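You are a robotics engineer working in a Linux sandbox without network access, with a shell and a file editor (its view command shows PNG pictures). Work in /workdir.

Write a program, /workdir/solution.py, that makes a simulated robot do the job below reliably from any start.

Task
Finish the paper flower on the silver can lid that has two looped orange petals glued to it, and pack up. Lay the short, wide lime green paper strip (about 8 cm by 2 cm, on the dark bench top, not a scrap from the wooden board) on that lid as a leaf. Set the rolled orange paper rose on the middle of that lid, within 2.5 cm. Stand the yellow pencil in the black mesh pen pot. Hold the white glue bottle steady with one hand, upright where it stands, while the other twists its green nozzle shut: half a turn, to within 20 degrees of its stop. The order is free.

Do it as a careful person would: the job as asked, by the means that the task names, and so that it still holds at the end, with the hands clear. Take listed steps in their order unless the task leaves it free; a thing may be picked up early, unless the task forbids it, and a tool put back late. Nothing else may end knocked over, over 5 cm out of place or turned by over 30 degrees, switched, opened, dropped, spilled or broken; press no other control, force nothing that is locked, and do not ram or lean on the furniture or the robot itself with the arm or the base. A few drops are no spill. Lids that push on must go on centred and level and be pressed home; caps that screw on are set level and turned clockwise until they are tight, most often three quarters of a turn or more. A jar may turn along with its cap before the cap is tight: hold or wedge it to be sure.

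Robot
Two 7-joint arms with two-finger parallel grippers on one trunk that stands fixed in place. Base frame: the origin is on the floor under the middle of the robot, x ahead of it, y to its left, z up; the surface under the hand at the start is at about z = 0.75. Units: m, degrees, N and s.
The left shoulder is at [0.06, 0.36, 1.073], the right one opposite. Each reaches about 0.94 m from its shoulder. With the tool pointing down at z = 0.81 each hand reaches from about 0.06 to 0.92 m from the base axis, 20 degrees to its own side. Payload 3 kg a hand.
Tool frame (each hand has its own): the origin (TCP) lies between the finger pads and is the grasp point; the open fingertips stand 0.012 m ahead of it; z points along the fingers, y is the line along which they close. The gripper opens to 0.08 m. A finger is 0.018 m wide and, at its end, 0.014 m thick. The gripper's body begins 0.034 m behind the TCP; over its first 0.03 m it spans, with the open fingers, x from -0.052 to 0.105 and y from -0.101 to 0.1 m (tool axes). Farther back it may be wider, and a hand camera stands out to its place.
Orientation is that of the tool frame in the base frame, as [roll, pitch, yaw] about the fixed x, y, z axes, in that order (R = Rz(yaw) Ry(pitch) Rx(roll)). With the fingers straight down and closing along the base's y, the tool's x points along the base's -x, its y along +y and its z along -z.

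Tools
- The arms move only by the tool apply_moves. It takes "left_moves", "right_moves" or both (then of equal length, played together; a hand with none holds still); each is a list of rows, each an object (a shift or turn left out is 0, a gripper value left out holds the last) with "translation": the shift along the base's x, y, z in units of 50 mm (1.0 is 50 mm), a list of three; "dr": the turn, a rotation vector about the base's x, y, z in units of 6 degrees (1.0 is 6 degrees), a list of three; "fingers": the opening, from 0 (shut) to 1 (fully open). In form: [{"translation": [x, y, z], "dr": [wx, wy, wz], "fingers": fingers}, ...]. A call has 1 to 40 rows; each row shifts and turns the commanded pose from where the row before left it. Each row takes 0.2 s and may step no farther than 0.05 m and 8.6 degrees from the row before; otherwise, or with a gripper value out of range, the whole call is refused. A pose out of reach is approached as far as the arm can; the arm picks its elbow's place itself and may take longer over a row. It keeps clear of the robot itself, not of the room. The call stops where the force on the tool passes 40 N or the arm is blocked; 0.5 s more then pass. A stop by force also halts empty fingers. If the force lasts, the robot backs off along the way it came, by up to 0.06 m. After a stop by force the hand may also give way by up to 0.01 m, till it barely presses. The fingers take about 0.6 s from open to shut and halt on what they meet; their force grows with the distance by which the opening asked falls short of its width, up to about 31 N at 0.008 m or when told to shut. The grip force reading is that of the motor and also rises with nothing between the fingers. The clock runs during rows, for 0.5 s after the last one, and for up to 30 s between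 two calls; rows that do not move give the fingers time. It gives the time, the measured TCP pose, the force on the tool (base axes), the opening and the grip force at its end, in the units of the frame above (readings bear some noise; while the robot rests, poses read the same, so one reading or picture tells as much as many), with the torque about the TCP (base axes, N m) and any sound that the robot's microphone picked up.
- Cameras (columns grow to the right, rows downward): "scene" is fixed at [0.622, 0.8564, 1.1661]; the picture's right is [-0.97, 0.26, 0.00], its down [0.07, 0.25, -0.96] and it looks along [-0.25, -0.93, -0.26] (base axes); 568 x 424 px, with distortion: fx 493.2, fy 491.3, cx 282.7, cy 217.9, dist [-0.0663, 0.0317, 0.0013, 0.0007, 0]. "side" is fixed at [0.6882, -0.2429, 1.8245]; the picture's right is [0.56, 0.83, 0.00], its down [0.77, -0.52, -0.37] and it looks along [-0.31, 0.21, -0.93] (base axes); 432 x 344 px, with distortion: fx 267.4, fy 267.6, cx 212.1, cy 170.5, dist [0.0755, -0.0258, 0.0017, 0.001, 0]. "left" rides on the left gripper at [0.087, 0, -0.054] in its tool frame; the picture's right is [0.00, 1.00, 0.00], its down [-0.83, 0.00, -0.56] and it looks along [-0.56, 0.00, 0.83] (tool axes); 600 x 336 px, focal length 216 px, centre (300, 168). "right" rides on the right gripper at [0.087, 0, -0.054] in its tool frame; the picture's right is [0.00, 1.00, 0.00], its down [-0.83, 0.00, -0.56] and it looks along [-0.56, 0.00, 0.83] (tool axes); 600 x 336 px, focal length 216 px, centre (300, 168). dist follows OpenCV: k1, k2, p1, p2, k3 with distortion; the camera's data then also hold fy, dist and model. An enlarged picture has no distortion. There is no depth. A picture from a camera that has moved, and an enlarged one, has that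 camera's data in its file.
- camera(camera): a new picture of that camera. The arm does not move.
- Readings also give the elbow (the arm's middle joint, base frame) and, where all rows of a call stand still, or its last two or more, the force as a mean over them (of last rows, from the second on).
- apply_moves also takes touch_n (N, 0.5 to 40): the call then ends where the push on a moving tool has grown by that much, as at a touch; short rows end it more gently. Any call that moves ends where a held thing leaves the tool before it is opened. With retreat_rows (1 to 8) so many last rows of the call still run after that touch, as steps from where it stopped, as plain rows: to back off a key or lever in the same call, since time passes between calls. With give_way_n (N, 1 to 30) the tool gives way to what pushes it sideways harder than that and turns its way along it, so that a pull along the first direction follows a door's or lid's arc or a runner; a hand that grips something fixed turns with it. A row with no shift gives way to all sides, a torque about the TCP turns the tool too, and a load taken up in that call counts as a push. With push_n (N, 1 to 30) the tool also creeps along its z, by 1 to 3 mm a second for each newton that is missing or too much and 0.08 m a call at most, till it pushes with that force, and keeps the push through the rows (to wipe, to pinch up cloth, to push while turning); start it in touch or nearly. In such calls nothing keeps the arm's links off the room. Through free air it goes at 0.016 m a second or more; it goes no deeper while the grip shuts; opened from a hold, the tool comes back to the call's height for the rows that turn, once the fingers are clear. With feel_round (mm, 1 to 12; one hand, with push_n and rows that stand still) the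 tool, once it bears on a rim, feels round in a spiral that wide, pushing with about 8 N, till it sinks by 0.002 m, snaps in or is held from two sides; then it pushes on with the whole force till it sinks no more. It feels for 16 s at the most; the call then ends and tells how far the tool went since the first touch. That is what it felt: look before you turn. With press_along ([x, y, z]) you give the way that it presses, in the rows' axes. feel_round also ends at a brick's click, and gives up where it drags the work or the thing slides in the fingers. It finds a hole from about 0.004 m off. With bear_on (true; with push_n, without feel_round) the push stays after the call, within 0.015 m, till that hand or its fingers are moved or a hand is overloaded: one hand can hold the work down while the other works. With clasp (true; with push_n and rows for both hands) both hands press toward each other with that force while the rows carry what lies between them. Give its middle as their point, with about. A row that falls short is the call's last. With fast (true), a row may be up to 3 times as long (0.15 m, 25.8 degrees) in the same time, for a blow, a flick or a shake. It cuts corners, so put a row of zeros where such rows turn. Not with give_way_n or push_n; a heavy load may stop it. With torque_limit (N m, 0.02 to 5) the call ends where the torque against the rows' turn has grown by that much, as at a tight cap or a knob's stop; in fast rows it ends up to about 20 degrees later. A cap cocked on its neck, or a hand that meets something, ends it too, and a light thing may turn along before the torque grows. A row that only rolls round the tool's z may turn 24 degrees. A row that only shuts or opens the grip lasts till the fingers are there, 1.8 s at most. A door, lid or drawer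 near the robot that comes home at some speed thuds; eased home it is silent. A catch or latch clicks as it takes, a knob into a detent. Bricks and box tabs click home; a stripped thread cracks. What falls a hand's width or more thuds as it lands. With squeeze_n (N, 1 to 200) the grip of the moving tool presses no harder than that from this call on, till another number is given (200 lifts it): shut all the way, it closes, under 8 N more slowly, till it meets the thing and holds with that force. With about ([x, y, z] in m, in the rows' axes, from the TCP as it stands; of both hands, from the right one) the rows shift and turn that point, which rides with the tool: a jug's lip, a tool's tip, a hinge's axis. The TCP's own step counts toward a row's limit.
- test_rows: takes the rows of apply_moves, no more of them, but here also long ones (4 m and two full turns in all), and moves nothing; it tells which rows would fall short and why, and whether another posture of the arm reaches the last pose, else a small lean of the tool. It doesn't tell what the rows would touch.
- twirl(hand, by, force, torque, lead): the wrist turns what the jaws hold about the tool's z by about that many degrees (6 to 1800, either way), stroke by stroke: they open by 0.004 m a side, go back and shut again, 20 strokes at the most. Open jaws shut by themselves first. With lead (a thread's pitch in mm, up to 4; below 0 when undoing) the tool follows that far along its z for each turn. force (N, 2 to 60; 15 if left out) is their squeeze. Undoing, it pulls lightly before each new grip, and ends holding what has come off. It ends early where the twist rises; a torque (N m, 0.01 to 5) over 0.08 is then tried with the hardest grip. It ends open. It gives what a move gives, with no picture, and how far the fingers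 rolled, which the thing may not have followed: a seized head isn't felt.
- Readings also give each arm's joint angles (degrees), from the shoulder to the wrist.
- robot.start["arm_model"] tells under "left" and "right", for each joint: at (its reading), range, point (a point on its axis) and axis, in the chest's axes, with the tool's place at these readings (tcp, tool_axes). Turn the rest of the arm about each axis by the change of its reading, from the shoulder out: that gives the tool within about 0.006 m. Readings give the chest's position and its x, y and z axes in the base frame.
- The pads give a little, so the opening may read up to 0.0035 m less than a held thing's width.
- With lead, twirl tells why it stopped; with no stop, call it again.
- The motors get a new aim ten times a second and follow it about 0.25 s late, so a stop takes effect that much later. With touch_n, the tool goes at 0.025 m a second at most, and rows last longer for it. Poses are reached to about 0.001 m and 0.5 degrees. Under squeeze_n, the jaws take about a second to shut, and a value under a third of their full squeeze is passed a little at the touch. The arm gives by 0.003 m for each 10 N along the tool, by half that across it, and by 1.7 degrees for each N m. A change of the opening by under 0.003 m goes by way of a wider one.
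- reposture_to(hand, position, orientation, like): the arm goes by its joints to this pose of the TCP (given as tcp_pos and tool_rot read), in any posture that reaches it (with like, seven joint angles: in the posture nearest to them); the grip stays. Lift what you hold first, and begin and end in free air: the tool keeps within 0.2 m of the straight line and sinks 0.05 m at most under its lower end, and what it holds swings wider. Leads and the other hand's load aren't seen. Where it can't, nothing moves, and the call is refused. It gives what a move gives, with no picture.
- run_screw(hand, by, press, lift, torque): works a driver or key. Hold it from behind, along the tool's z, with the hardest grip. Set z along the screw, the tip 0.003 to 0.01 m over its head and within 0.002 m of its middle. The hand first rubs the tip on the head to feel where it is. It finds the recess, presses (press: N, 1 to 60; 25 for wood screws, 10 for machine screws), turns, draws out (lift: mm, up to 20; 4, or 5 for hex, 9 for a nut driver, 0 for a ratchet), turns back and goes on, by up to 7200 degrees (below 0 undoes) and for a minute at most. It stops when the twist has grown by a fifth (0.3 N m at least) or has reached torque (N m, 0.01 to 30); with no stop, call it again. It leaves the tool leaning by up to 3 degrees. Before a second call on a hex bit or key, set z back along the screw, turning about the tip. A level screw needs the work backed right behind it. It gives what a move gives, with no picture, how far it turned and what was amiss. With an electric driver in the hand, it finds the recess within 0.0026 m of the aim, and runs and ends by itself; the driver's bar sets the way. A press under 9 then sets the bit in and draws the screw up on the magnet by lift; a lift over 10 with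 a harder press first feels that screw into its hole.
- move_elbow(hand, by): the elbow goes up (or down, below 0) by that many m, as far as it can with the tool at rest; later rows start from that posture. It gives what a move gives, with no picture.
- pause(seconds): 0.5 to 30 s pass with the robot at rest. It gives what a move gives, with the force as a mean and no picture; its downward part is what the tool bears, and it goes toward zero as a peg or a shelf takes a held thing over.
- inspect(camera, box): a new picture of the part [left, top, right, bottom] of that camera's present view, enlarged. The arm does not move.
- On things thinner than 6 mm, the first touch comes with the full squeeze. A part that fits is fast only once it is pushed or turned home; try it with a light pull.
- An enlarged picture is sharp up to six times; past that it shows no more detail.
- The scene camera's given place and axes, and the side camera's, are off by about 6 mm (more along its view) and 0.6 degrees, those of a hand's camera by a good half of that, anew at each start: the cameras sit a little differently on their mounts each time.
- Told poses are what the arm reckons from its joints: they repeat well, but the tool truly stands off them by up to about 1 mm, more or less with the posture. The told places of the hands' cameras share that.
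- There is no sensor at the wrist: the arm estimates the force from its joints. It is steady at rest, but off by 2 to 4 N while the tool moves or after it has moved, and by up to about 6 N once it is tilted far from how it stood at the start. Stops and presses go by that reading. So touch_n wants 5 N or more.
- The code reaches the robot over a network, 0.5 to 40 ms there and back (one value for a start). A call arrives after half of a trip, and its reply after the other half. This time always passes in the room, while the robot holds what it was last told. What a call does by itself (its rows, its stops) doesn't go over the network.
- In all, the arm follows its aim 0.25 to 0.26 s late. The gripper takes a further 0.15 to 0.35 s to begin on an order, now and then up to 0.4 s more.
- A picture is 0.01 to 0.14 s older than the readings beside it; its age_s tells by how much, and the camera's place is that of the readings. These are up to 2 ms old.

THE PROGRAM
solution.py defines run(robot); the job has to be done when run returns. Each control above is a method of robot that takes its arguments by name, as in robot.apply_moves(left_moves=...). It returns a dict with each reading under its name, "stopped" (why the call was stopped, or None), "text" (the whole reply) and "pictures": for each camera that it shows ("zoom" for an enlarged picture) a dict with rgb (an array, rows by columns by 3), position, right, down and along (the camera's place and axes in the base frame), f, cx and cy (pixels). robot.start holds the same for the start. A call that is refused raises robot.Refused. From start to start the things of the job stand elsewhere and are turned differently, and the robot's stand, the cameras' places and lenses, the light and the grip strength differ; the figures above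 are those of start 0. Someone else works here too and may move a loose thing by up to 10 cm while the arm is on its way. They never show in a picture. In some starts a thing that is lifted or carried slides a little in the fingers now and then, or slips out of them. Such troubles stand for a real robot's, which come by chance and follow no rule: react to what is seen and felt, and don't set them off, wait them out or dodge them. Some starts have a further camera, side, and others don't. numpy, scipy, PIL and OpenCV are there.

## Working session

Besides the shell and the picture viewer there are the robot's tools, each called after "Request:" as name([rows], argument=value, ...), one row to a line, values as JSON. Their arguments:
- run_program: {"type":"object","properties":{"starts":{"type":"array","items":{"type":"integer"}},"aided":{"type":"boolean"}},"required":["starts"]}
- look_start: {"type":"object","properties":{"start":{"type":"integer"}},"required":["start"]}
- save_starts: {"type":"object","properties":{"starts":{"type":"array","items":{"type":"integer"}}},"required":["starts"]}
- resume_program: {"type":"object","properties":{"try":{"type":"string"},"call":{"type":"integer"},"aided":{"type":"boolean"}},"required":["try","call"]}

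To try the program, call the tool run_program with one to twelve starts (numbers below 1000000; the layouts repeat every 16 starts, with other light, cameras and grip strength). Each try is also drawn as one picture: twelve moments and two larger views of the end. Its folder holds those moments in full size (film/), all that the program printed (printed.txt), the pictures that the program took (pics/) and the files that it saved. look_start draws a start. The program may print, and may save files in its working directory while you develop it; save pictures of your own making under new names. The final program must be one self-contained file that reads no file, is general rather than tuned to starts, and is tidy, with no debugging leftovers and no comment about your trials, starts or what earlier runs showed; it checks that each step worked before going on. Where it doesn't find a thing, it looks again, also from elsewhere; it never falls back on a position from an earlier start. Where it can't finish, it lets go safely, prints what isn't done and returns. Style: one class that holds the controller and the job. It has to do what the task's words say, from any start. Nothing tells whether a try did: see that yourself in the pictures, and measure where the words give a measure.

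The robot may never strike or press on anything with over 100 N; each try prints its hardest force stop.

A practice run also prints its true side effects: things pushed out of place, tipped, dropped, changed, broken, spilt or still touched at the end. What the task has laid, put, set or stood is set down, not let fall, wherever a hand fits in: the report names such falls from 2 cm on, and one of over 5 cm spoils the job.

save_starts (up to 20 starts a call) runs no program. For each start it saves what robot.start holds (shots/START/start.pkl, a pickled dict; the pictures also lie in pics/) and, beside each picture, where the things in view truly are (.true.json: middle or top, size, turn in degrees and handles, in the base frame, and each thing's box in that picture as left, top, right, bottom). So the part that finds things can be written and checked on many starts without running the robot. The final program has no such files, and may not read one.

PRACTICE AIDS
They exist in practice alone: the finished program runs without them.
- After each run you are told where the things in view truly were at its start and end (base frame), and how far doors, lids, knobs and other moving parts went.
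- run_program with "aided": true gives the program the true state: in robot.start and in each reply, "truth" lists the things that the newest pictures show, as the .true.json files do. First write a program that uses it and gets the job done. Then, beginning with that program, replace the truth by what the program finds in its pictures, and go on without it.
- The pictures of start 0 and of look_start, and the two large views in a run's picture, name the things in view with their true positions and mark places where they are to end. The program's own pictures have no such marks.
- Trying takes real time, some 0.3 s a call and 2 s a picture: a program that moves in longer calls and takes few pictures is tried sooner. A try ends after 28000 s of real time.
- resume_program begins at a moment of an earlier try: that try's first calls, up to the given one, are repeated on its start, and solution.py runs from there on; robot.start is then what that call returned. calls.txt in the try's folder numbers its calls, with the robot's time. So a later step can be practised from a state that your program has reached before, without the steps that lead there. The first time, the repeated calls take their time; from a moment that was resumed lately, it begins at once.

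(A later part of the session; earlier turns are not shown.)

```bash
cd /workdir && cat dev/src/0_head.py dev/src/1_job.py
```

```text
"""Finish the paper flower, stand the pencil in its pot and twist the glue bottle shut.

Units are metres and degrees, in the base frame.
A station is a tool pose [x, y, z, yaw, lean]. At yaw 0 and lean 0 the fingers point down and close
along y, with the camera on the robot's side; a negative lean raises the camera.
A place is where a thing stands: [x, y, height of what it stands on, direction].
"""
from contextlib import suppress
from itertools import product

import cv2
import numpy as np
from scipy import ndimage
from scipy.spatial.transform import Rotation

HANDS = ("left", "right")
OTHER = {"left": "right", "right": "left"}
SIDE = {"left": 1.0, "right": -1.0}

BENCH, BOARD = 0.75, 0.79
WORK_AREA = np.array([[0.12, -0.66], [0.98, 0.66]])
TRAVEL = 1.08
CARRYING_HEIGHTS = (0.87, 0.94)
PENCIL_SLOPE = 68
VOXEL = 0.01
ATTEMPTS = 8

# Sizes of the things; heights are taken from what they stand on.
STRIP_LENGTH, STRIP_WIDTH = 0.083, 0.019
PINCH_OFFSET, PINCH_GAP = 0.018, 0.015
LID_RADIUS, LID_HEIGHT = 0.0465, 0.002
ROSE_RADIUS, ROSE_HEIGHT = 0.027, 0.023
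ROSE_PLAY = 0.0035  # left under the rose when the fingers open: pressed down, it would push the strip aside
PENCIL_LENGTH, PENCIL_RADIUS = 0.17, 0.0033
POT_RADIUS, POT_HEIGHT = 0.04, 0.098
BOTTLE_WIDTH, BOTTLE_DEPTH, BOTTLE_HEIGHT = 0.054, 0.028, 0.15
SHOULDER_HEIGHT, COLLAR_HEIGHT, WING_HEIGHT = 0.087, 0.119, 0.129

# The hand, in the tool frame.
FINGERTIP = 0.0125
OPEN = 0.08
ARM_RADIUS = 0.06
CAMERA = np.array([0.0866, 0.0, -0.0542])
# Edges of an open finger that show against its pad and the background: two ends, number of samples.
FINGER_EDGES = (
    ([0.009, 0.049, 0.0048], [0.009, 0.0491, -0.0052], 6),
    ([0.0075, 0.0466, -0.0078], [-0.007, 0.0479, -0.0064], 6),
    ([0.009, 0.0426, 0.0086], [0.009, 0.0484, 0.0085], 4),
    ([-0.009, 0.0492, -0.0054], [-0.009, 0.0444, -0.006], 4),
    ([0.009, 0.0533, 0.0088], [0.009, 0.0507, 0.0089], 2),
)
EASY_POSTURE = np.array([0.0, -10.0, 0.0, 115.0, 0.0, 80.0, -45.0])

# Stations of the left hand; the right hand's are their mirror images.
PARK = [0.3, 0.56, 1.2, 30.0, 0.0]
SURVEY = [[0.46, 0.22, 1.13, 0.0, -34.0], [0.6, 0.1, 1.13, 0.0, -34.0], [0.66, 0.2, 1.08, -70.0, -10.0]]
SECOND_SURVEY = [[0.42, 0.05, 1.1, -35.0, -25.0], [0.58, 0.0, 1.1, -15.0, -5.0], [0.42, 0.38, 1.1, 0.0, -25.0]]


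class PaperFlowerJob:
    """Eyes, arms and the job. A step that goes wrong raises RuntimeError and is begun anew."""

    def __init__(self, robot):
        self.robot = robot
        self.readings = dict(robot.start)
        self.random = np.random.default_rng(0)
        self.first_shots = [self.shot(hand, robot.start["pictures"][hand]) for hand in HANDS]
        self.camera_shift = {}
        self.colour_gain = {}
        self.board = self.scraps = self.free_space = None
        self.places = {}
        self.parked = set()
        self.gripping = set()
        self.tried = []
        self.way_back = None
        self.lifted = set()
        self.set_down = set()
        self.wings_when_open = None
        self.nozzle_turn = 0.0

    # ------------------------------------------------------------------ the job

    def run(self):
        leaf = "lay the strip on the lid", self.lay_strip
        steps = [
            ("twist the glue nozzle shut", self.shut_glue),
            ("stand the pencil in the pot", self.stand_pencil),
            leaf,
            ("set the rose on the lid", self.set_rose),
            leaf,  # once more, to see that the rose has left the strip in place
            ("take the hands away", lambda: [self.park(hand) for hand in HANDS]),
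        ]
        done = {what: self.attempt(what, step) for what, step in steps}
        undone = [what for what in done if not done[what]]
        print("Not done: " + "; ".join(undone) if undone else "All done.")

    def attempt(self, what, step):
        """Try a step until it has checked its own result, letting go safely after each setback."""
        self.tried = []
        for _ in range(ATTEMPTS):
            try:
                self.survey()
                step()
                return True
            except (RuntimeError, self.robot.Refused) as setback:
                print(f"Could not yet {what}: {setback}")
                self.let_go()
        return False

    def shut_glue(self):
        self.locate("bottle")
        self.read_nozzle(self.look_down_on("bottle"))
        if self.nozzle_turn > 168:
            return
        holder, angle, flip = self.plan_glue()
        twister = OTHER[holder]
        for station in self.holding(holder, angle)[:2]:
            self.move(holder, station, gap=OPEN)
        self.begin([(twister, angle, flip)], self.twisting, 0.034, "bottle", beside=self.joints(holder))
        self.move(twister, self.twisting(twister, angle, flip)[0], gap=0.034)
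        self.read_nozzle(self.confirm("bottle", twister))
        self.move(holder, *self.holding(holder, angle)[1:], step=0.012)
        width = BOTTLE_DEPTH if abs(self.nearest(angle, 0, 180)) < 45 else BOTTLE_WIDTH
        if abs(self.grip(holder, 12) - width) > 0.007:
            raise RuntimeError("the hand does not have the bottle")
        unturned = self.find_wings(twister) + self.nozzle_turn
        for _ in range(4):
            self.stroke(twister, angle, flip)
            self.nozzle_turn = self.nearest(unturned - self.find_wings(twister), self.nozzle_turn + 50, 180)
            if self.nozzle_turn > 173:
                break
        self.step_off_strip(holder)
        self.withdraw(holder, rise=False)
        self.move(twister, self.twisting(twister, angle, flip)[0])
        self.read_nozzle(self.confirm("bottle", twister))
        self.park(twister)
        self.withdraw(holder)
        if self.nozzle_turn < 168:
            raise RuntimeError("the nozzle is short of its stop")

    def holding(self, _hand, angle):
        """The way to a level grip on the bottle's body, at an angle to its wide side."""
        x, y, _, axis = self.places["bottle"]
        ahead = self.heading(axis + angle)
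        grip = [x, y] - 0.003 * abs(np.cos(np.radians(angle))) * ahead
        pose = [axis + angle + 180, -84]
        return [[*(grip - 0.06 * ahead), BENCH + 0.2, *pose], [*(grip - 0.06 * ahead), BENCH + 0.062, *pose],
                [*grip, BENCH + 0.057, *pose]]

    def twisting(self, _hand, angle, flip):
        """A look at the nozzle and one clockwise stroke on it that clears the holding hand's camera."""
        x, y, _, axis = self.places["bottle"]
        yaw, half = axis + angle + 180 + flip, min(47, (188 - self.nozzle_turn) / 2)
        above, grip = BENCH + 0.205, BENCH + WING_HEIGHT + 0.006
        return [self.overhead([x, y], BENCH + 0.31, yaw), [x, y, above, yaw + half, 0],
                [x, y, grip, yaw + half, 0], [x, y, grip, yaw - half, 0], [x, y, above, yaw - half, 0]]

    def plan_glue(self):
        """Choose the holding hand and its side together with the twisting hand's stroke, and bring it in."""
        plans = []
        holds = [(hand, side + skew) for hand, side, skew in product(HANDS, range(0, 360, 90), (0, -12, 12))]
        for cost, (holder, angle), postures in self.rank(holds, self.holding, OPEN, "bottle", each=1):
            twists = [(OTHER[holder], angle, flip) for flip in (0, 180)]
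            cost += abs(self.nearest(angle, 0, 90)) / 8
            for more, (_, _, flip), _ in self.rank(twists, self.twisting, 0.034, "bottle", beside=postures[-1], each=1):
                plans.append((cost + more + flip / 90, holder, angle, flip))
        if not plans:
            raise RuntimeError("there is no room for both hands at the bottle")
        _, holder, angle, flip = min(plans)
        self.begin([(holder, angle)], self.holding, OPEN, "bottle")
        return holder, angle, flip

    def stroke(self, hand, angle, flip):
        look, above, first, last, away = self.twisting(hand, angle, flip)
        self.move(hand, above, gap=0.034)
        self.move(hand, first, step=0.015)
        if not 0.011 < self.grip(hand, 10) < 0.023:
            raise RuntimeError("the fingers do not have the nozzle")
        self.move(hand, last, turn=5)
        self.release(hand, 0.034)
        self.move(hand, away, look)

    def read_nozzle(self, view):
        """Note the free bottle's exact place and how far its nozzle has turned on it."""
        middle, axis, wings = self.measure_bottle(view)
        axis = self.nearest(axis, self.places["bottle"][3], 180)
        self.places["bottle"] = np.array([*middle, BENCH, axis])
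        if self.wings_when_open is None:
            self.wings_when_open = axis - wings
        self.nozzle_turn = self.nearest(axis - wings - self.wings_when_open, self.nozzle_turn + 50, 180)

    def find_wings(self, hand):
        """Note the held bottle's exact place, and tell the direction of its nozzle's wings."""
        middle, _, wings = self.measure_bottle(self.confirm("bottle", hand))
        self.places["bottle"][:2] = middle
        return wings

    def step_off_strip(self, hand):
        """If the held bottle stands on the strip, set it down right beside it."""
        if "strip" not in self.places:
            return
        strip = self.places["strip"]
        axes = self.heading(strip[3] + np.array([0, 90]))
        feet = np.array([middle - strip[:2] for name, middle, *_ in self.solids() if name == "bottle"]) @ axes.T
        clear = np.array([STRIP_LENGTH, STRIP_WIDTH]) / 2 + BOTTLE_DEPTH / 2
        if (np.abs(feet) < clear).all(1).any():
            side = np.copysign(1, feet[:, 1].sum())
            shift = side * (clear[1] + 0.005 - min(side * feet[:, 1])) * axes[1]
            way = self.station(hand) + [[0, 0, 0.004, 0, 0], [*shift, 0.004, 0, 0], [*shift, 0, 0, 0]]
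            self.move(hand, *way, step=0.002)
            self.places["bottle"][:2] += shift

    def lay_strip(self):
        """Pinch a pleat into one end of the strip, and lay the flat end where the rose will rest on it."""
        self.locate("lid")
        if "strip" in self.set_down and self.leaf_shows(self.look_down_on("lid")):
            return
        self.locate("strip")
        offsets = (PINCH_OFFSET, -PINCH_OFFSET)
        if "strip" in self.lifted:
            offsets = (self.find_pleat(self.look_down_on("strip")),)
        # Where the pleat goes on the lid: radius, bearing from the petals, and the way the flat end points.
        if "rose" in self.set_down:
            spots = [(0.043, 180 + 22 * side, 90 * side) for side in (1, -1)]
        else:
            spots = [(0.033, 180 + swing, swing + skew) for swing, skew in product((-45, -20, 20, 45), (-20, 20))]

        def route(_hand, offset, across, height, spot):
            (x, y, level, axis), lid = self.places["strip"], self.places["lid"]
            pinch = [x, y] + offset * self.heading(axis)
            goal = lid[:2] + spot[0] * self.heading(lid[3] + spot[1])
            start = [axis + across + 180 * (offset > 0), 0]
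            end = [self.nearest(lid[3] + spot[2] + across, start[0]), 0]
            return [[*pinch, level + 0.18, *start], [*pinch, level + 0.055, *start], [*pinch, level + FINGERTIP, *start],
                    [*pinch, height, *start], [*lid[:2], max(height, 0.91), *end],
                    [*goal, BOARD + 0.06, *end], [*goal, BOARD + LID_HEIGHT + FINGERTIP, *end]]

        options = list(product(HANDS, offsets, (90, -90), CARRYING_HEIGHTS, spots))
        room = self.room_to_pinch(self.places["strip"])
        if room < 0.008 or (room < 0.03 and not self.rank(options, route, PINCH_GAP, "strip")):
            self.drag_strip_free()
        option = self.approach("strip", options, route, PINCH_GAP)
        hand, stations = option[0], route(*option)
        self.touch_down(hand, stations[2])
        self.apply(hand, [{}, {}], push_n=7)
        if self.grip(hand, 200) < 0.0006:
            self.apply(hand, [{"translation": [0, 0, 0.1]}])
            raise RuntimeError("the pinch missed the strip")
        self.carry("strip", hand, stations[2:5], 0.0005)
        self.aim_at("lid", hand)
        self.move(hand, *route(*option)[4:6], step=0.02)
        self.touch_down(hand, route(*option)[6])
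        self.apply(hand, [{"translation": [0, 0, 0.03]}])
        self.put_down("strip", hand, 0.01)
        if not self.leaf_shows(self.look_at_lid(hand)):
            raise RuntimeError("the strip does not lie on the lid")

    def room_to_pinch(self, strip):
        x, y, level, axis = strip
        pinches = np.array([[*([x, y] + offset * self.heading(axis)), level + FINGERTIP, axis + across, 0]
                            for offset, across in product((PINCH_OFFSET, -PINCH_OFFSET), (90, -90))])
        return self.room(self.placed(self.hand_points(), pinches)).min(-1).max()

    def drag_strip_free(self):
        """Slide the strip away by one end, under the shut fingertips, where a neighbour leaves no room."""
        def route(_hand, end, swing, yaw, lean):
            x, y, level, axis = self.places["strip"]
            press = [x, y] + 0.03 * self.heading(axis + end)
            goal = press + 0.11 * self.heading(axis + end + swing)
            z = level + self.tip_depth(lean)
            return [[*press, z + 0.17, yaw, lean], [*press, z + 0.05, yaw, lean], [*press, z, yaw, lean],
                    [*goal, z, yaw, lean], [*goal, z + 0.17, yaw, lean]]

        strip = self.places["strip"]
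        pulls = [(end, swing) for end, swing in product((0, 180), (0, -40, 40))
                 if self.room_to_pinch(strip + [*(0.11 * self.heading(strip[3] + end + swing)), 0, 0]) > 0.02]
        options = [(hand, *pull, yaw, lean)
                   for hand, pull, yaw, lean in product(HANDS, pulls, range(0, 360, 30), (0, 25))]
        option = self.begin(options, route, 0.0, "strip")
        hand, stations = option[0], route(*option)
        self.move(hand, *stations[:2], gap=0.0)
        self.touch_down(hand, stations[2])
        goal = [*stations[3][:2], *self.station(hand)[2:]]
        self.apply(hand, self.rows(hand, [goal], 0.006, 5), push_n=4, press_along=[0, 0, -1])
        self.move(hand, stations[4])
        self.withdraw(hand)
        self.places["strip"][:2] += np.subtract(stations[3], stations[2])[:2]
        self.look_down_on("strip")
        if self.room_to_pinch(self.places["strip"]) < 0.008:
            raise RuntimeError("the strip is still hemmed in")

    def set_rose(self):
        self.locate("lid", "rose")
        if "rose" in self.lifted:
            self.right_rose()
        if "rose" in self.set_down and self.distance("rose", "lid") < 0.018:
            return

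        def route(_hand, yaw, lean, height, flip):
            (x, y, level, _), lid = self.places["rose"], self.places["lid"]
            goal, grip = lid[:2] + 0.002 * self.heading(lid[3]), self.tip_depth(lean) + 0.0035
            start, end = [yaw, lean], [self.nearest(lid[3] + flip, yaw), lean]
            return [[x, y, level + 0.17, *start], [x, y, level + 0.07, *start], [x, y, level + grip, *start],
                    [x, y, height, *start], [*goal, max(height, 0.91), *end],
                    [*goal, BOARD + 0.06, *end], [*goal, BOARD + LID_HEIGHT + grip + ROSE_PLAY, *end]]

        options = product(HANDS, range(0, 360, 30), (0, 20), CARRYING_HEIGHTS, (0, 180))
        option = self.approach("rose", options, route, OPEN)
        hand, stations = option[0], route(*option)
        if self.lower(hand, stations[2], gently=0.022) or not 0.035 < self.grip(hand, 5) < 0.062:
            raise RuntimeError("the fingers do not have the rose")
        self.carry("rose", hand, stations[2:5], 0.03)
        self.aim_at("lid", hand)
        self.move(hand, *route(*option)[4:6], step=0.02)
        self.lower(hand, route(*option)[6])
        self.put_down("rose", hand, self.gap(hand) + 0.016)
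        view = self.look_at_lid(hand)
        if not self.update("rose", [view], self.places["lid"][:2]) or self.distance("rose", "lid") > 0.018:
            raise RuntimeError("the rose is not on the middle of the lid")
        if self.tipped_rose(view):
            raise RuntimeError("the rose lies on its side")

    def right_rose(self):
        """If the rose lies on its side, push its top with the shut fingertips till it rolls onto its base."""
        tipped = self.tipped_rose(self.look_down_on("rose"))
        if not tipped:
            return
        (middle, direction), level = tipped, self.places["rose"][2]
        start, end = middle + np.outer([-0.04, 0.015], self.heading(direction))

        def route(_hand, yaw):
            return [[*start, level + 0.17, yaw, 0], [*start, level + 0.049, yaw, 0],
                    [*end, level + 0.049, yaw, 0], [*end, level + 0.17, yaw, 0]]

        hand, yaw = self.begin(product(HANDS, direction + np.arange(0, 360, 90)), route, 0.0, "rose")
        above, before, behind, away = route(hand, yaw)
        self.move(hand, above, gap=0.0)
        self.lower(hand, before)
        self.move(hand, behind, step=0.003)
        self.move(hand, away)
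        self.places["rose"][:2] = end
        if self.tipped_rose(self.look_down_on("rose")):
            raise RuntimeError("the rose still lies on its side")

    def look_at_lid(self, hand):
        x, y, _, yaw, lean = self.station(hand)
        self.move(hand, [x, y, BOARD + 0.18, yaw, lean])
        return self.confirm("lid", hand)

    def stand_pencil(self):
        self.locate("pot")
        if "pencil" in self.lifted and self.pencil_in_pot():
            return
        self.locate("pencil")

        def foot(lean, offset):
            """Where the pencil's far end is in the tool frame, when it is picked up that way."""
            reach = [PENCIL_LENGTH / 2 + offset, 0, PENCIL_RADIUS - self.tip_depth(lean)]
            return self.orientation([0, 0, 0, 0, lean]).T @ reach

        def route(_hand, flip, turn, lean, offset):
            (x, y, _, axis), pot = self.places["pencil"], self.places["pot"]
            start, end = [axis + flip, lean], [axis + flip + turn, lean - PENCIL_SLOPE]
            grip = [x, y] - offset * self.heading(start[0])
            goal = [*(pot[:2] + 0.014 * self.heading(end[0])), BENCH + 0.009]
            goal -= self.orientation([0, 0, 0, *end]) @ foot(lean, offset)
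            return [[*grip, BENCH + 0.19, *start], [*grip, BENCH + 0.07, *start],
                    [*grip, BENCH + self.tip_depth(lean) + 0.0005, *start], [*grip, BENCH + 0.2, *start],
                    [*(goal[:2] + 0.15 * self.heading(end[0])), goal[2] + 0.17, *end],
                    [*goal[:2], goal[2] + 0.13, *end], [*goal, *end]]

        options = product(HANDS, (0, 180), range(-150, 151, 50), (12, -15), (0.042, 0.062))
        option = self.approach("pencil", options, route, 0.03, lambda *each: np.linspace(0, foot(*each[3:]), 8))
        hand, stations = option[0], route(*option)
        self.lower(hand, stations[2])
        if not 0.002 < self.grip(hand, 25) < 0.01:
            raise RuntimeError("the fingers do not have the pencil")
        self.carry("pencil", hand, stations[2:5], 0.002)
        self.aim_at("pot", hand)
        self.move(hand, route(*option)[5], step=0.025)
        self.lower(hand, route(*option)[6])
        self.put_down("pencil", hand, 0.03)
        if not self.pencil_in_pot():
            raise RuntimeError("the pencil does not stand in the pot")

    def pencil_in_pot(self):
        """Seen from two sides, the pencil has to be inside the pot and to stick out of it."""
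        views = [self.look_down_on("pot")]
        hand = views[0]["hand"]
        here = self.station(hand)
        for bearing in (here[3] + 60, here[3] - 60):
            self.move(hand, here + [*(0.07 * self.heading(bearing + 180)), 0, 0, 0])
            views.append(self.look(hand))
        middle = self.places["pot"][:2]
        grid = self.grid(middle - 0.07, middle + 0.07, 0.001)
        radius = np.linalg.norm(grid - middle, axis=-1)

        def crosses(z, within):
            yellow = [cv2.dilate(self.level_map(view, "yellow", grid, z), self.disc(2)) for view in views]
            return np.min(yellow, axis=0)[radius < within].max() > 0.5

        return crosses(BENCH + POT_HEIGHT - 0.01, POT_RADIUS) and crosses(BENCH + POT_HEIGHT + 0.01, 0.06)

    # ------------------------------------------------------------------ picking and placing

    def look_down_on(self, name):
        """Bring a camera right above a thing and correct its place."""
        def route(_hand, yaw):
            return [self.overhead(self.places[name][:2], BENCH + 0.32, yaw)]

        for _ in range(2):
            before = self.places[name][:2]
            hand, yaw = self.begin(product(HANDS, range(0, 360, 30)), route, OPEN)
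            self.move(hand, *route(hand, yaw), gap=OPEN)
            view = self.confirm(name, hand, slack=0.15)
            if np.linalg.norm(self.places[name][:2] - before) < 0.015:
                break
        return view

    def approach(self, name, options, route, gap, load=None):
        """Choose a way to carry a thing and go to just above it, looking again while coming near."""
        option = self.begin(options, route, gap, name, load)
        for leg in (0, 1):
            self.move(option[0], route(*option)[leg], gap=gap)
            self.confirm(name, option[0])
        return option

    def carry(self, name, hand, stations, least_gap):
        """Take a gripped thing from the first station along the others."""
        self.lifted.add(name)
        self.set_down.discard(name)
        self.way_back = name, hand, stations[1], self.station(hand), least_gap
        self.move(hand, stations[1], step=0.015)
        self.move(hand, *stations[2:], step=0.025)
        if self.gap(hand) < least_gap:
            raise RuntimeError(f"the {name} slipped out of the fingers")

    def aim_at(self, name, hand):
        """Correct the place of the goal of a carried thing, from higher up if it does not show."""
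        for _ in range(2):
            if self.update(name, [self.look(hand)], self.places[name][:2]):
                return
            self.move(hand, self.station(hand) + [0, 0, 0.1, 0, 0], step=0.02)
        del self.places[name]
        raise RuntimeError(f"the {name} is not where it was")

    def put_down(self, name, hand, gap):
        self.release(hand, gap)
        self.way_back = None
        self.set_down.add(name)
        self.places.pop(name, None)
        self.back_off(hand)

    def let_go(self):
        """Put back what is being carried, and take both hands away empty, the upper one first."""
        if self.way_back:
            name, hand, above, origin, least_gap = self.way_back
            self.way_back = None
            self.places.pop(name, None)
            if self.gap(hand) >= least_gap:
                with suppress(RuntimeError, self.robot.Refused):
                    self.move(hand, self.station(hand) + [0, 0, 0.1, 0, 0], above)
                    self.lower(hand, origin)
        for hand in sorted(HANDS, key=lambda each: -self.position(each)[2]):
            with suppress(RuntimeError, self.robot.Refused):
                self.park(hand)

    def distance(self, first, second):
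        return np.linalg.norm(self.places[first][:2] - self.places[second][:2])
```

```bash
cd /workdir && cat dev/src/2_arms.py; cat dev/drop.py
```

```text
    # ------------------------------------------------------------------ moving

    def position(self, hand):
        return np.array(self.readings[hand + "_tcp_pos"])

    def rotation(self, hand):
        return Rotation.from_euler("xyz", self.readings[hand + "_tool_rot"], degrees=True).as_matrix()

    def gap(self, hand):
        return self.readings[hand + "_finger_gap"]

    def joints(self, hand):
        return np.array(self.readings[hand + "_joint angles"])

    def station(self, hand):
        tool = self.rotation(hand)
        yaw = np.degrees(np.arctan2(-tool[0, 1], tool[1, 1]))
        lean = np.degrees(np.arctan2(tool[:2, 2] @ self.heading(yaw), -tool[2, 2]))
        return np.array([*self.position(hand), yaw, lean])

    def rows(self, hand, stations, step, turn):
        """The rows that lead from where the hand is through the stations."""
        rows, last, tool = [], self.station(hand), self.rotation(hand)
        for station in stations:
            station = np.array([*station[:3], self.nearest(station[3], last[3]), station[4]])
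            change = station - last
            count = int(max(np.linalg.norm(change[:3]) / step, np.linalg.norm(change[3:]) / turn)) + 1
            for following in self.orientation(np.linspace(last, station, count + 1)[1:]):
                spin = Rotation.from_matrix(following @ tool.T).as_rotvec(degrees=True)
                rows.append({"translation": (change[:3] / count / 0.05).tolist(), "dr": (spin / 6).tolist()})
                tool = following
            last = station
        return rows

    def apply(self, hand, rows, **options):
        """Play rows. True if an awaited touch ended them; any other stop is a setback."""
        self.parked.discard(hand)
        for first in range(0, len(rows), 40):
            reply = self.robot.apply_moves(**{hand + "_moves": rows[first:first + 40]}, **options)
            self.readings.update(reply)
            if reply["stopped"] and "touch_n" in options and "as was asked" in reply["stopped"]:
                return True
            if reply["stopped"]:
                raise RuntimeError(reply["stopped"])
        return False

    def move(self, hand, *stations, gap=None, step=0.035, turn=7):
        rows = self.rows(hand, stations, step, turn)
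        if gap is not None:
            rows[0]["fingers"] = gap / OPEN
            rows += [{}] * (4 - len(rows))
        self.apply(hand, rows)
        if np.linalg.norm(self.position(hand) - stations[-1][:3]) > 0.006:
            raise RuntimeError(f"the {hand} hand fell short")

    def lower(self, hand, station, beyond=0.0, gently=0.008):
        """Go down to a station, the last stretch gently; a touch near it ends the way. True at a touch."""
        self.move(hand, np.add(station, [0, 0, gently, 0, 0]), step=0.012)
        goal = np.subtract(station, [0, 0, beyond, 0, 0])
        for _ in range(3):
            if not self.apply(hand, self.rows(hand, [goal], 0.0014, 5), touch_n=5.5):
                return False
            if self.position(hand)[2] < station[2] + 0.003:
                break
        return True

    def touch_down(self, hand, station):
        if not self.lower(hand, station, 0.006) or self.position(hand)[2] > station[2] + 0.004:
            raise RuntimeError("the fingertips did not meet the surface where it should be")

    def grip(self, hand, force):
        self.gripping.add(hand)
        self.apply(hand, [{"fingers": 0.0}] * 2, squeeze_n=force)
        return self.gap(hand)

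    def release(self, hand, gap):
        self.apply(hand, [{"fingers": min(gap / OPEN, 1.0)}])
        self.gripping.discard(hand)

    def back_off(self, hand):
        """Draw the fingers straight back from what was between them."""
        self.move(hand, self.station(hand) - [*(0.06 * self.rotation(hand)[:, 2]), 0, 0], step=0.015)

    def withdraw(self, hand, rise=True):
        """Open the hand, draw it back and take it up towards travelling height, as far as the arm goes."""
        if hand in self.gripping:
            self.release(hand, self.gap(hand) + 0.016)
            self.back_off(hand)
        here = self.station(hand)
        if rise and here[2] < TRAVEL - 0.01:
            way = [[*here[:2], max(here[2], 0.95), *here[3:]], self.aloft(hand, here)]
            self.apply(hand, self.rows(hand, way, 0.035, 7))

    def reposture(self, hand, station, posture):
        self.withdraw(hand)
        self.parked.discard(hand)
        angles = Rotation.from_matrix(self.orientation(station)).as_euler("xyz", degrees=True)
        reply = self.robot.reposture_to(hand=hand, position=[float(value) for value in station[:3]],
                                        orientation=angles.tolist(), like=posture.tolist())
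        self.readings.update(reply)
        if reply["stopped"]:
            raise RuntimeError(reply["stopped"])

    def park(self, hand):
        if hand not in self.parked:
            station = np.array([self.mirrored(PARK, hand)])
            self.reposture(hand, station[0], self.solve(hand, station, EASY_POSTURE[None], 40)[0][0])
            self.parked.add(hand)

    def begin(self, options, route, gap, target=None, load=None, beside=None):
        """Take the best of the options whose route the arm can follow, and go up to its beginning."""
        for _, option, postures in self.rank(options, route, gap, target, load, beside)[:8]:
            hand, stations = option[0], route(*option)
            self.tried.append((target, option))
            if beside is None:
                self.park(OTHER[hand])
            try:
                self.reposture(hand, self.aloft(hand, stations[0]), postures[0])
            except self.robot.Refused:
                with suppress(self.robot.Refused):
                    self.park(hand)
                continue
            trial = self.robot.test_rows(**{hand + "_moves": self.rows(hand, stations, 0.1, 25)})
            if f"{hand} hand would fall short" not in trial:
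                return option
        raise RuntimeError("no hand has a clear way there")

    # ------------------------------------------------------------------ planning

    @staticmethod
    def heading(angle):
        return np.stack([np.cos(np.radians(angle)), np.sin(np.radians(angle))], -1)

    @staticmethod
    def nearest(angle, reference, period=360):
        return reference + (angle - reference + period / 2) % period - period / 2

    @staticmethod
    def mirrored(station, hand):
        return np.multiply(station, [1, SIDE[hand], 1, SIDE[hand], 1])

    @staticmethod
    def orientation(stations):
        stations = np.asarray(stations, float)
        turns = Rotation.from_euler("ZY", stations[..., 3:].reshape(-1, 2) * [1, -1], degrees=True)
        return (turns.as_matrix() * [-1, 1, -1]).reshape(stations.shape[:-1] + (3, 3))

    @staticmethod
    def tip_depth(lean):
        """How far the fingertips reach below the TCP."""
        return FINGERTIP * np.cos(np.radians(lean)) + 0.009 * abs(np.sin(np.radians(lean)))

    def overhead(self, point, height, yaw):
        """The station that has the camera at a height right above a point."""
        pose = [yaw, -14]
        return [*([*point, height] - self.orientation([0, 0, 0, *pose]) @ CAMERA), *pose]

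    def shoulder(self, hand):
        return np.array(self.robot.start["arm_model"][hand]["point"][0][:2])

    def aloft(self, hand, station):
        """The station at travelling height above another, shifted where the arm would be stretched or folded."""
        reach = station[:2] - self.shoulder(hand)
        point = self.shoulder(hand) + reach * np.clip(1, *(np.array([0.34, 0.62]) / np.linalg.norm(reach)))
        return np.array([*point, max(TRAVEL, station[2]), *station[3:]])

    def forward(self, hand, postures):
        """TCP, tool axes, joint points and joint axes for a batch of postures."""
        model, chest = self.robot.start["arm_model"][hand], self.robot.start
        turn = np.tile(np.transpose(chest["chest axes"]), (len(postures), 1, 1))
        shift = np.tile(chest["chest position"], (len(postures), 1))
        points, axes = [], []
        for point, axis, angles in zip(model["point"], model["axis"], np.radians(postures - model["at"]).T):
            points.append(turn @ point + shift)
            axes.append(turn @ axis)
            turn = turn @ Rotation.from_rotvec(np.outer(angles, axis)).as_matrix()
            shift = points[-1] - turn @ point
        tool = turn @ np.transpose(model["tool_axes"])
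        return turn @ model["tcp"] + shift, tool, np.stack(points, 1), np.stack(axes, 1)

    def solve(self, hand, stations, postures, rounds):
        """Move each posture to its station by damped least squares; also gives what is left to go."""
        low, high = np.transpose(self.robot.start["arm_model"][hand]["range"]) + [[3], [-3]]
        tools = self.orientation(stations)
        for _ in range(rounds):
            tcp, tool, points, axes = self.forward(hand, postures)
            spin = Rotation.from_matrix(tools @ tool.transpose(0, 2, 1)).as_rotvec()
            error = np.concatenate([stations[:, :3] - tcp, 0.3 * spin], 1)
            effect = np.concatenate([np.cross(axes, tcp[:, None] - points), 0.3 * axes], 2)
            damped = effect.transpose(0, 2, 1) @ effect + 0.001 * np.eye(6)
            change = np.degrees(effect @ np.linalg.solve(damped, error[..., None]))[..., 0]
            change /= np.maximum(1, np.abs(change).max(1, keepdims=True) / 20)
            postures = np.clip(postures + change, low, high)
        return postures, np.linalg.norm(error, axis=1)

    def arm_points(self, hand, postures):
        """The middles of balls that cover the forearm and the wrist."""
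        tcp, tool, points, _ = self.forward(hand, postures)
        return np.stack([*np.linspace(points[:, 3], points[:, 4], 6), tcp - 0.2 * tool[:, :, 2]], 1)

    @staticmethod
    def hand_points():
        """Points on the gripper's body, its box, its camera and the wrist, in the tool frame."""
        span = np.linspace(-0.102, 0.102, 13)
        body = [*product((-0.019, 0, 0.019), span, (-0.037,)), *product((-0.019, 0.019), span, (-0.07,)),
                *product((-0.025, 0.025), span, (-0.1, -0.135))]
        box = list(product((-0.035, -0.052), (-0.016, 0, 0.016), (-0.048, -0.083)))
        camera = [(x, y, z) for y in (-0.02, 0, 0.02)
                  for x, z in ((0.098, -0.052), (0.11, -0.071), (0.075, -0.067), (0.048, -0.08))]
        wrist = [(0.045 * np.cos(angle), 0.045 * np.sin(angle), z)
                 for angle in np.radians(range(0, 360, 30)) for z in (-0.11, -0.16, -0.21)]
        return np.array(body + box + camera + wrist)

    @staticmethod
    def finger_points(gap):
        return np.array([(x, side * (gap / 2 + y), z) for x in (-0.009, 0.009) for side in (1, -1)
                         for y, z in ((0, FINGERTIP), (0.014, FINGERTIP), (0.026, -0.025))])

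    def placed(self, points, stations):
        """Points of the tool frame in the base frame, for each station."""
        return stations[..., None, :3] + points @ np.swapaxes(self.orientation(stations), -1, -2)

    def solids(self):
        """Upright cylinders around the known things: name, middle, radius and top."""
        shapes = {
            "bottle": [(-0.013, 0.015, 0.1), (0.013, 0.015, 0.1), (0, BOTTLE_DEPTH / 2, BOTTLE_HEIGHT)],
            "pot": [(0, POT_RADIUS + 0.001, POT_HEIGHT)],
            "rose": [(0, ROSE_RADIUS, ROSE_HEIGHT)],
            "lid": [(0.045, 0.02, 0.026)],
            "pencil": [(along, 0.005, 2 * PENCIL_RADIUS) for along in np.linspace(-0.08, 0.08, 11)],
        }
        if "pencil" in self.set_down and "pencil" not in self.places:
            shapes["pot"].append((0, 0.062, 0.15))
        for name, (x, y, level, direction) in self.places.items():
            for along, radius, height in shapes.get(name, ()):
                yield name, [x, y] + along * self.heading(direction), radius, level + height

    def room(self, points, ignore=()):
        """How far each point is from the bench and the known things."""
        room = np.full(points.shape[:-1], 1.0) if "bench" in ignore else points[..., 2] - BENCH
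        for name, middle, radius, top in self.solids():
            if name not in ignore:
                aside = np.hypot(points[..., 0] - middle[0], points[..., 1] - middle[1]) - radius
                room = np.minimum(room, np.hypot(np.maximum(aside, 0), np.maximum(points[..., 2] - top, 0)))
        return room

    def clutter_room(self, points):
        """How far each point is from whatever else may stand about."""
        if self.free_space is None:
            return points[..., 2] - BENCH
        top = BENCH + VOXEL * self.free_space.shape[2]
        return self.lookup(self.free_space, points) + np.maximum(points[..., 2] - top, 0)

    @staticmethod
    def shortfall(value, ample):
        return np.maximum(1 - value / ample, 0) ** 2

    def hand_cost(self, path, gap, target, load):
        body = self.placed(self.hand_points(), path)
        ends = self.placed(np.array([*self.finger_points(gap), *load]), path)
        goal = ("pot",) if len(load) else ()
        room = min(self.room(body).min() + 0.002, self.room(ends, ("bench", target, *goal)).min() + 0.002)
        if room < 0.005:
            return np.inf
        ends[..., 2] = np.maximum(ends[..., 2], BOARD + 0.05)
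        clutter = self.shortfall(self.clutter_room(np.concatenate([body, ends], 1)), 0.03).sum(1)
        return 4 * self.shortfall(room, 0.025) + 0.2 * clutter.max() + 0.2 * clutter.mean()

    def arm_costs(self, hand, paths, beside):
        """Follow each path from a random posture: what that costs, and the postures on the way."""
        low, high = np.transpose(self.robot.start["arm_model"][hand]["range"])
        low[3] = 30
        postures = EASY_POSTURE + self.random.normal(size=(len(paths), 7)) * [35, 25, 35, 20, 70, 40, 80]
        postures, _ = self.solve(hand, paths[:, 0], np.clip(postures, low, high), 40)
        way, costs = [], np.zeros(len(paths))
        other_shoulder = self.shoulder(OTHER[hand])
        for stations in paths.transpose(1, 0, 2):
            postures, error = self.solve(hand, stations, postures, 4)
            balls = self.arm_points(hand, postures)
            room = self.room(balls).min(1) - ARM_RADIUS
            if beside is not None:
                other = self.arm_points(OTHER[hand], beside[None])[0]
                apart = np.linalg.norm(balls[:, :, None] - other, axis=-1).min((1, 2))
                room = np.minimum(room, apart - 2 * ARM_RADIUS)
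            cost = (4 * self.shortfall(np.minimum(postures - low, high - postures).min(1), 35)
                    + 4 * self.shortfall(room, 0.06)
                    + 100 * self.shortfall(np.linalg.norm(balls[..., :2] - other_shoulder, axis=-1).min(1), 0.36)
                    + 4 * self.shortfall(self.clutter_room(balls).min(1), ARM_RADIUS + 0.04)
                    + np.mean(((postures - EASY_POSTURE)[:, :6] / 70) ** 2, axis=1))
            costs = np.maximum(costs, np.where((error < 0.003) & (room > 0), cost, np.inf))
            way.append(postures)
        return costs, np.stack(way, 1)

    def rank(self, options, route, gap, target=None, load=None, beside=None, each=2):
        """The options that can be carried out, cheapest first: cost, option and the postures on its way."""
        options, ranked = list(options), []
        for hand in HANDS:
            ways = []
            for option in options:
                if option[0] == hand:
                    stations = np.array(route(*option), float)
                    stations = [self.aloft(hand, stations[0]), *stations]
                    path = np.concatenate([np.linspace(a, b, 8) for a, b in zip(stations, stations[1:])])
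                    cost = (self.hand_cost(path, gap, target, load(*option) if load else ())
                            + 1.5 * self.tried.count((target, option)) + 0.03 * np.abs(path[:, 4]).mean()
                            + 0.5 * np.linalg.norm(np.diff(path[8:], axis=0) / [1, 1, 1, 300, 300], axis=1).sum())
                    if np.isfinite(cost):
                        ways.append((cost, option, path))
            if ways:
                seeds = max(4, 60 // len(ways))
                costs, postures = self.arm_costs(hand, np.repeat([way[2] for way in ways], seeds, 0), beside)
                for index, (cost, option, _) in enumerate(ways):
                    for seed in index * seeds + np.argsort(costs[index * seeds:(index + 1) * seeds])[:each]:
                        if np.isfinite(costs[seed]):
                            ranked.append((cost + costs[seed], option, postures[seed]))
        return sorted(ranked, key=lambda entry: entry[0])

class Dev(Dev):
    """Development only: let the strip or the pencil go in mid-carry, to practise the recovery."""
    todo=None
    def carry(s,name,hand,stations,least):
        if s.todo is None: s.rng=np.random.default_rng(int(s.robot.start['left_tcp_pos'][0]*1e4)); s.todo=['strip','strip','pencil','pencil']
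        if name not in s.todo: return super().carry(name,hand,stations,least)
        s.todo.remove(name); s.lifted.add(name); s.set_down.discard(name); s.way_back=name,hand,stations[1],s.station(hand),least
        s.move(hand,stations[1],step=0.015); rows=s.rows(hand,stations[2:],0.025,7); k=int(s.rng.uniform(0.2,1)*len(rows))+1
        rows=rows[:k]; rows[-1]['fingers']=0.3; s.apply(hand,rows+[{}]*4); s.apply(hand,[{'fingers':0.0}]); t=s.robot.T[NAMES[name]]
        s.robot.log('DROP',name,s.position(hand),s.gap(hand)); raise RuntimeError('dev drop')
ONLY=('strip','pencil')
```

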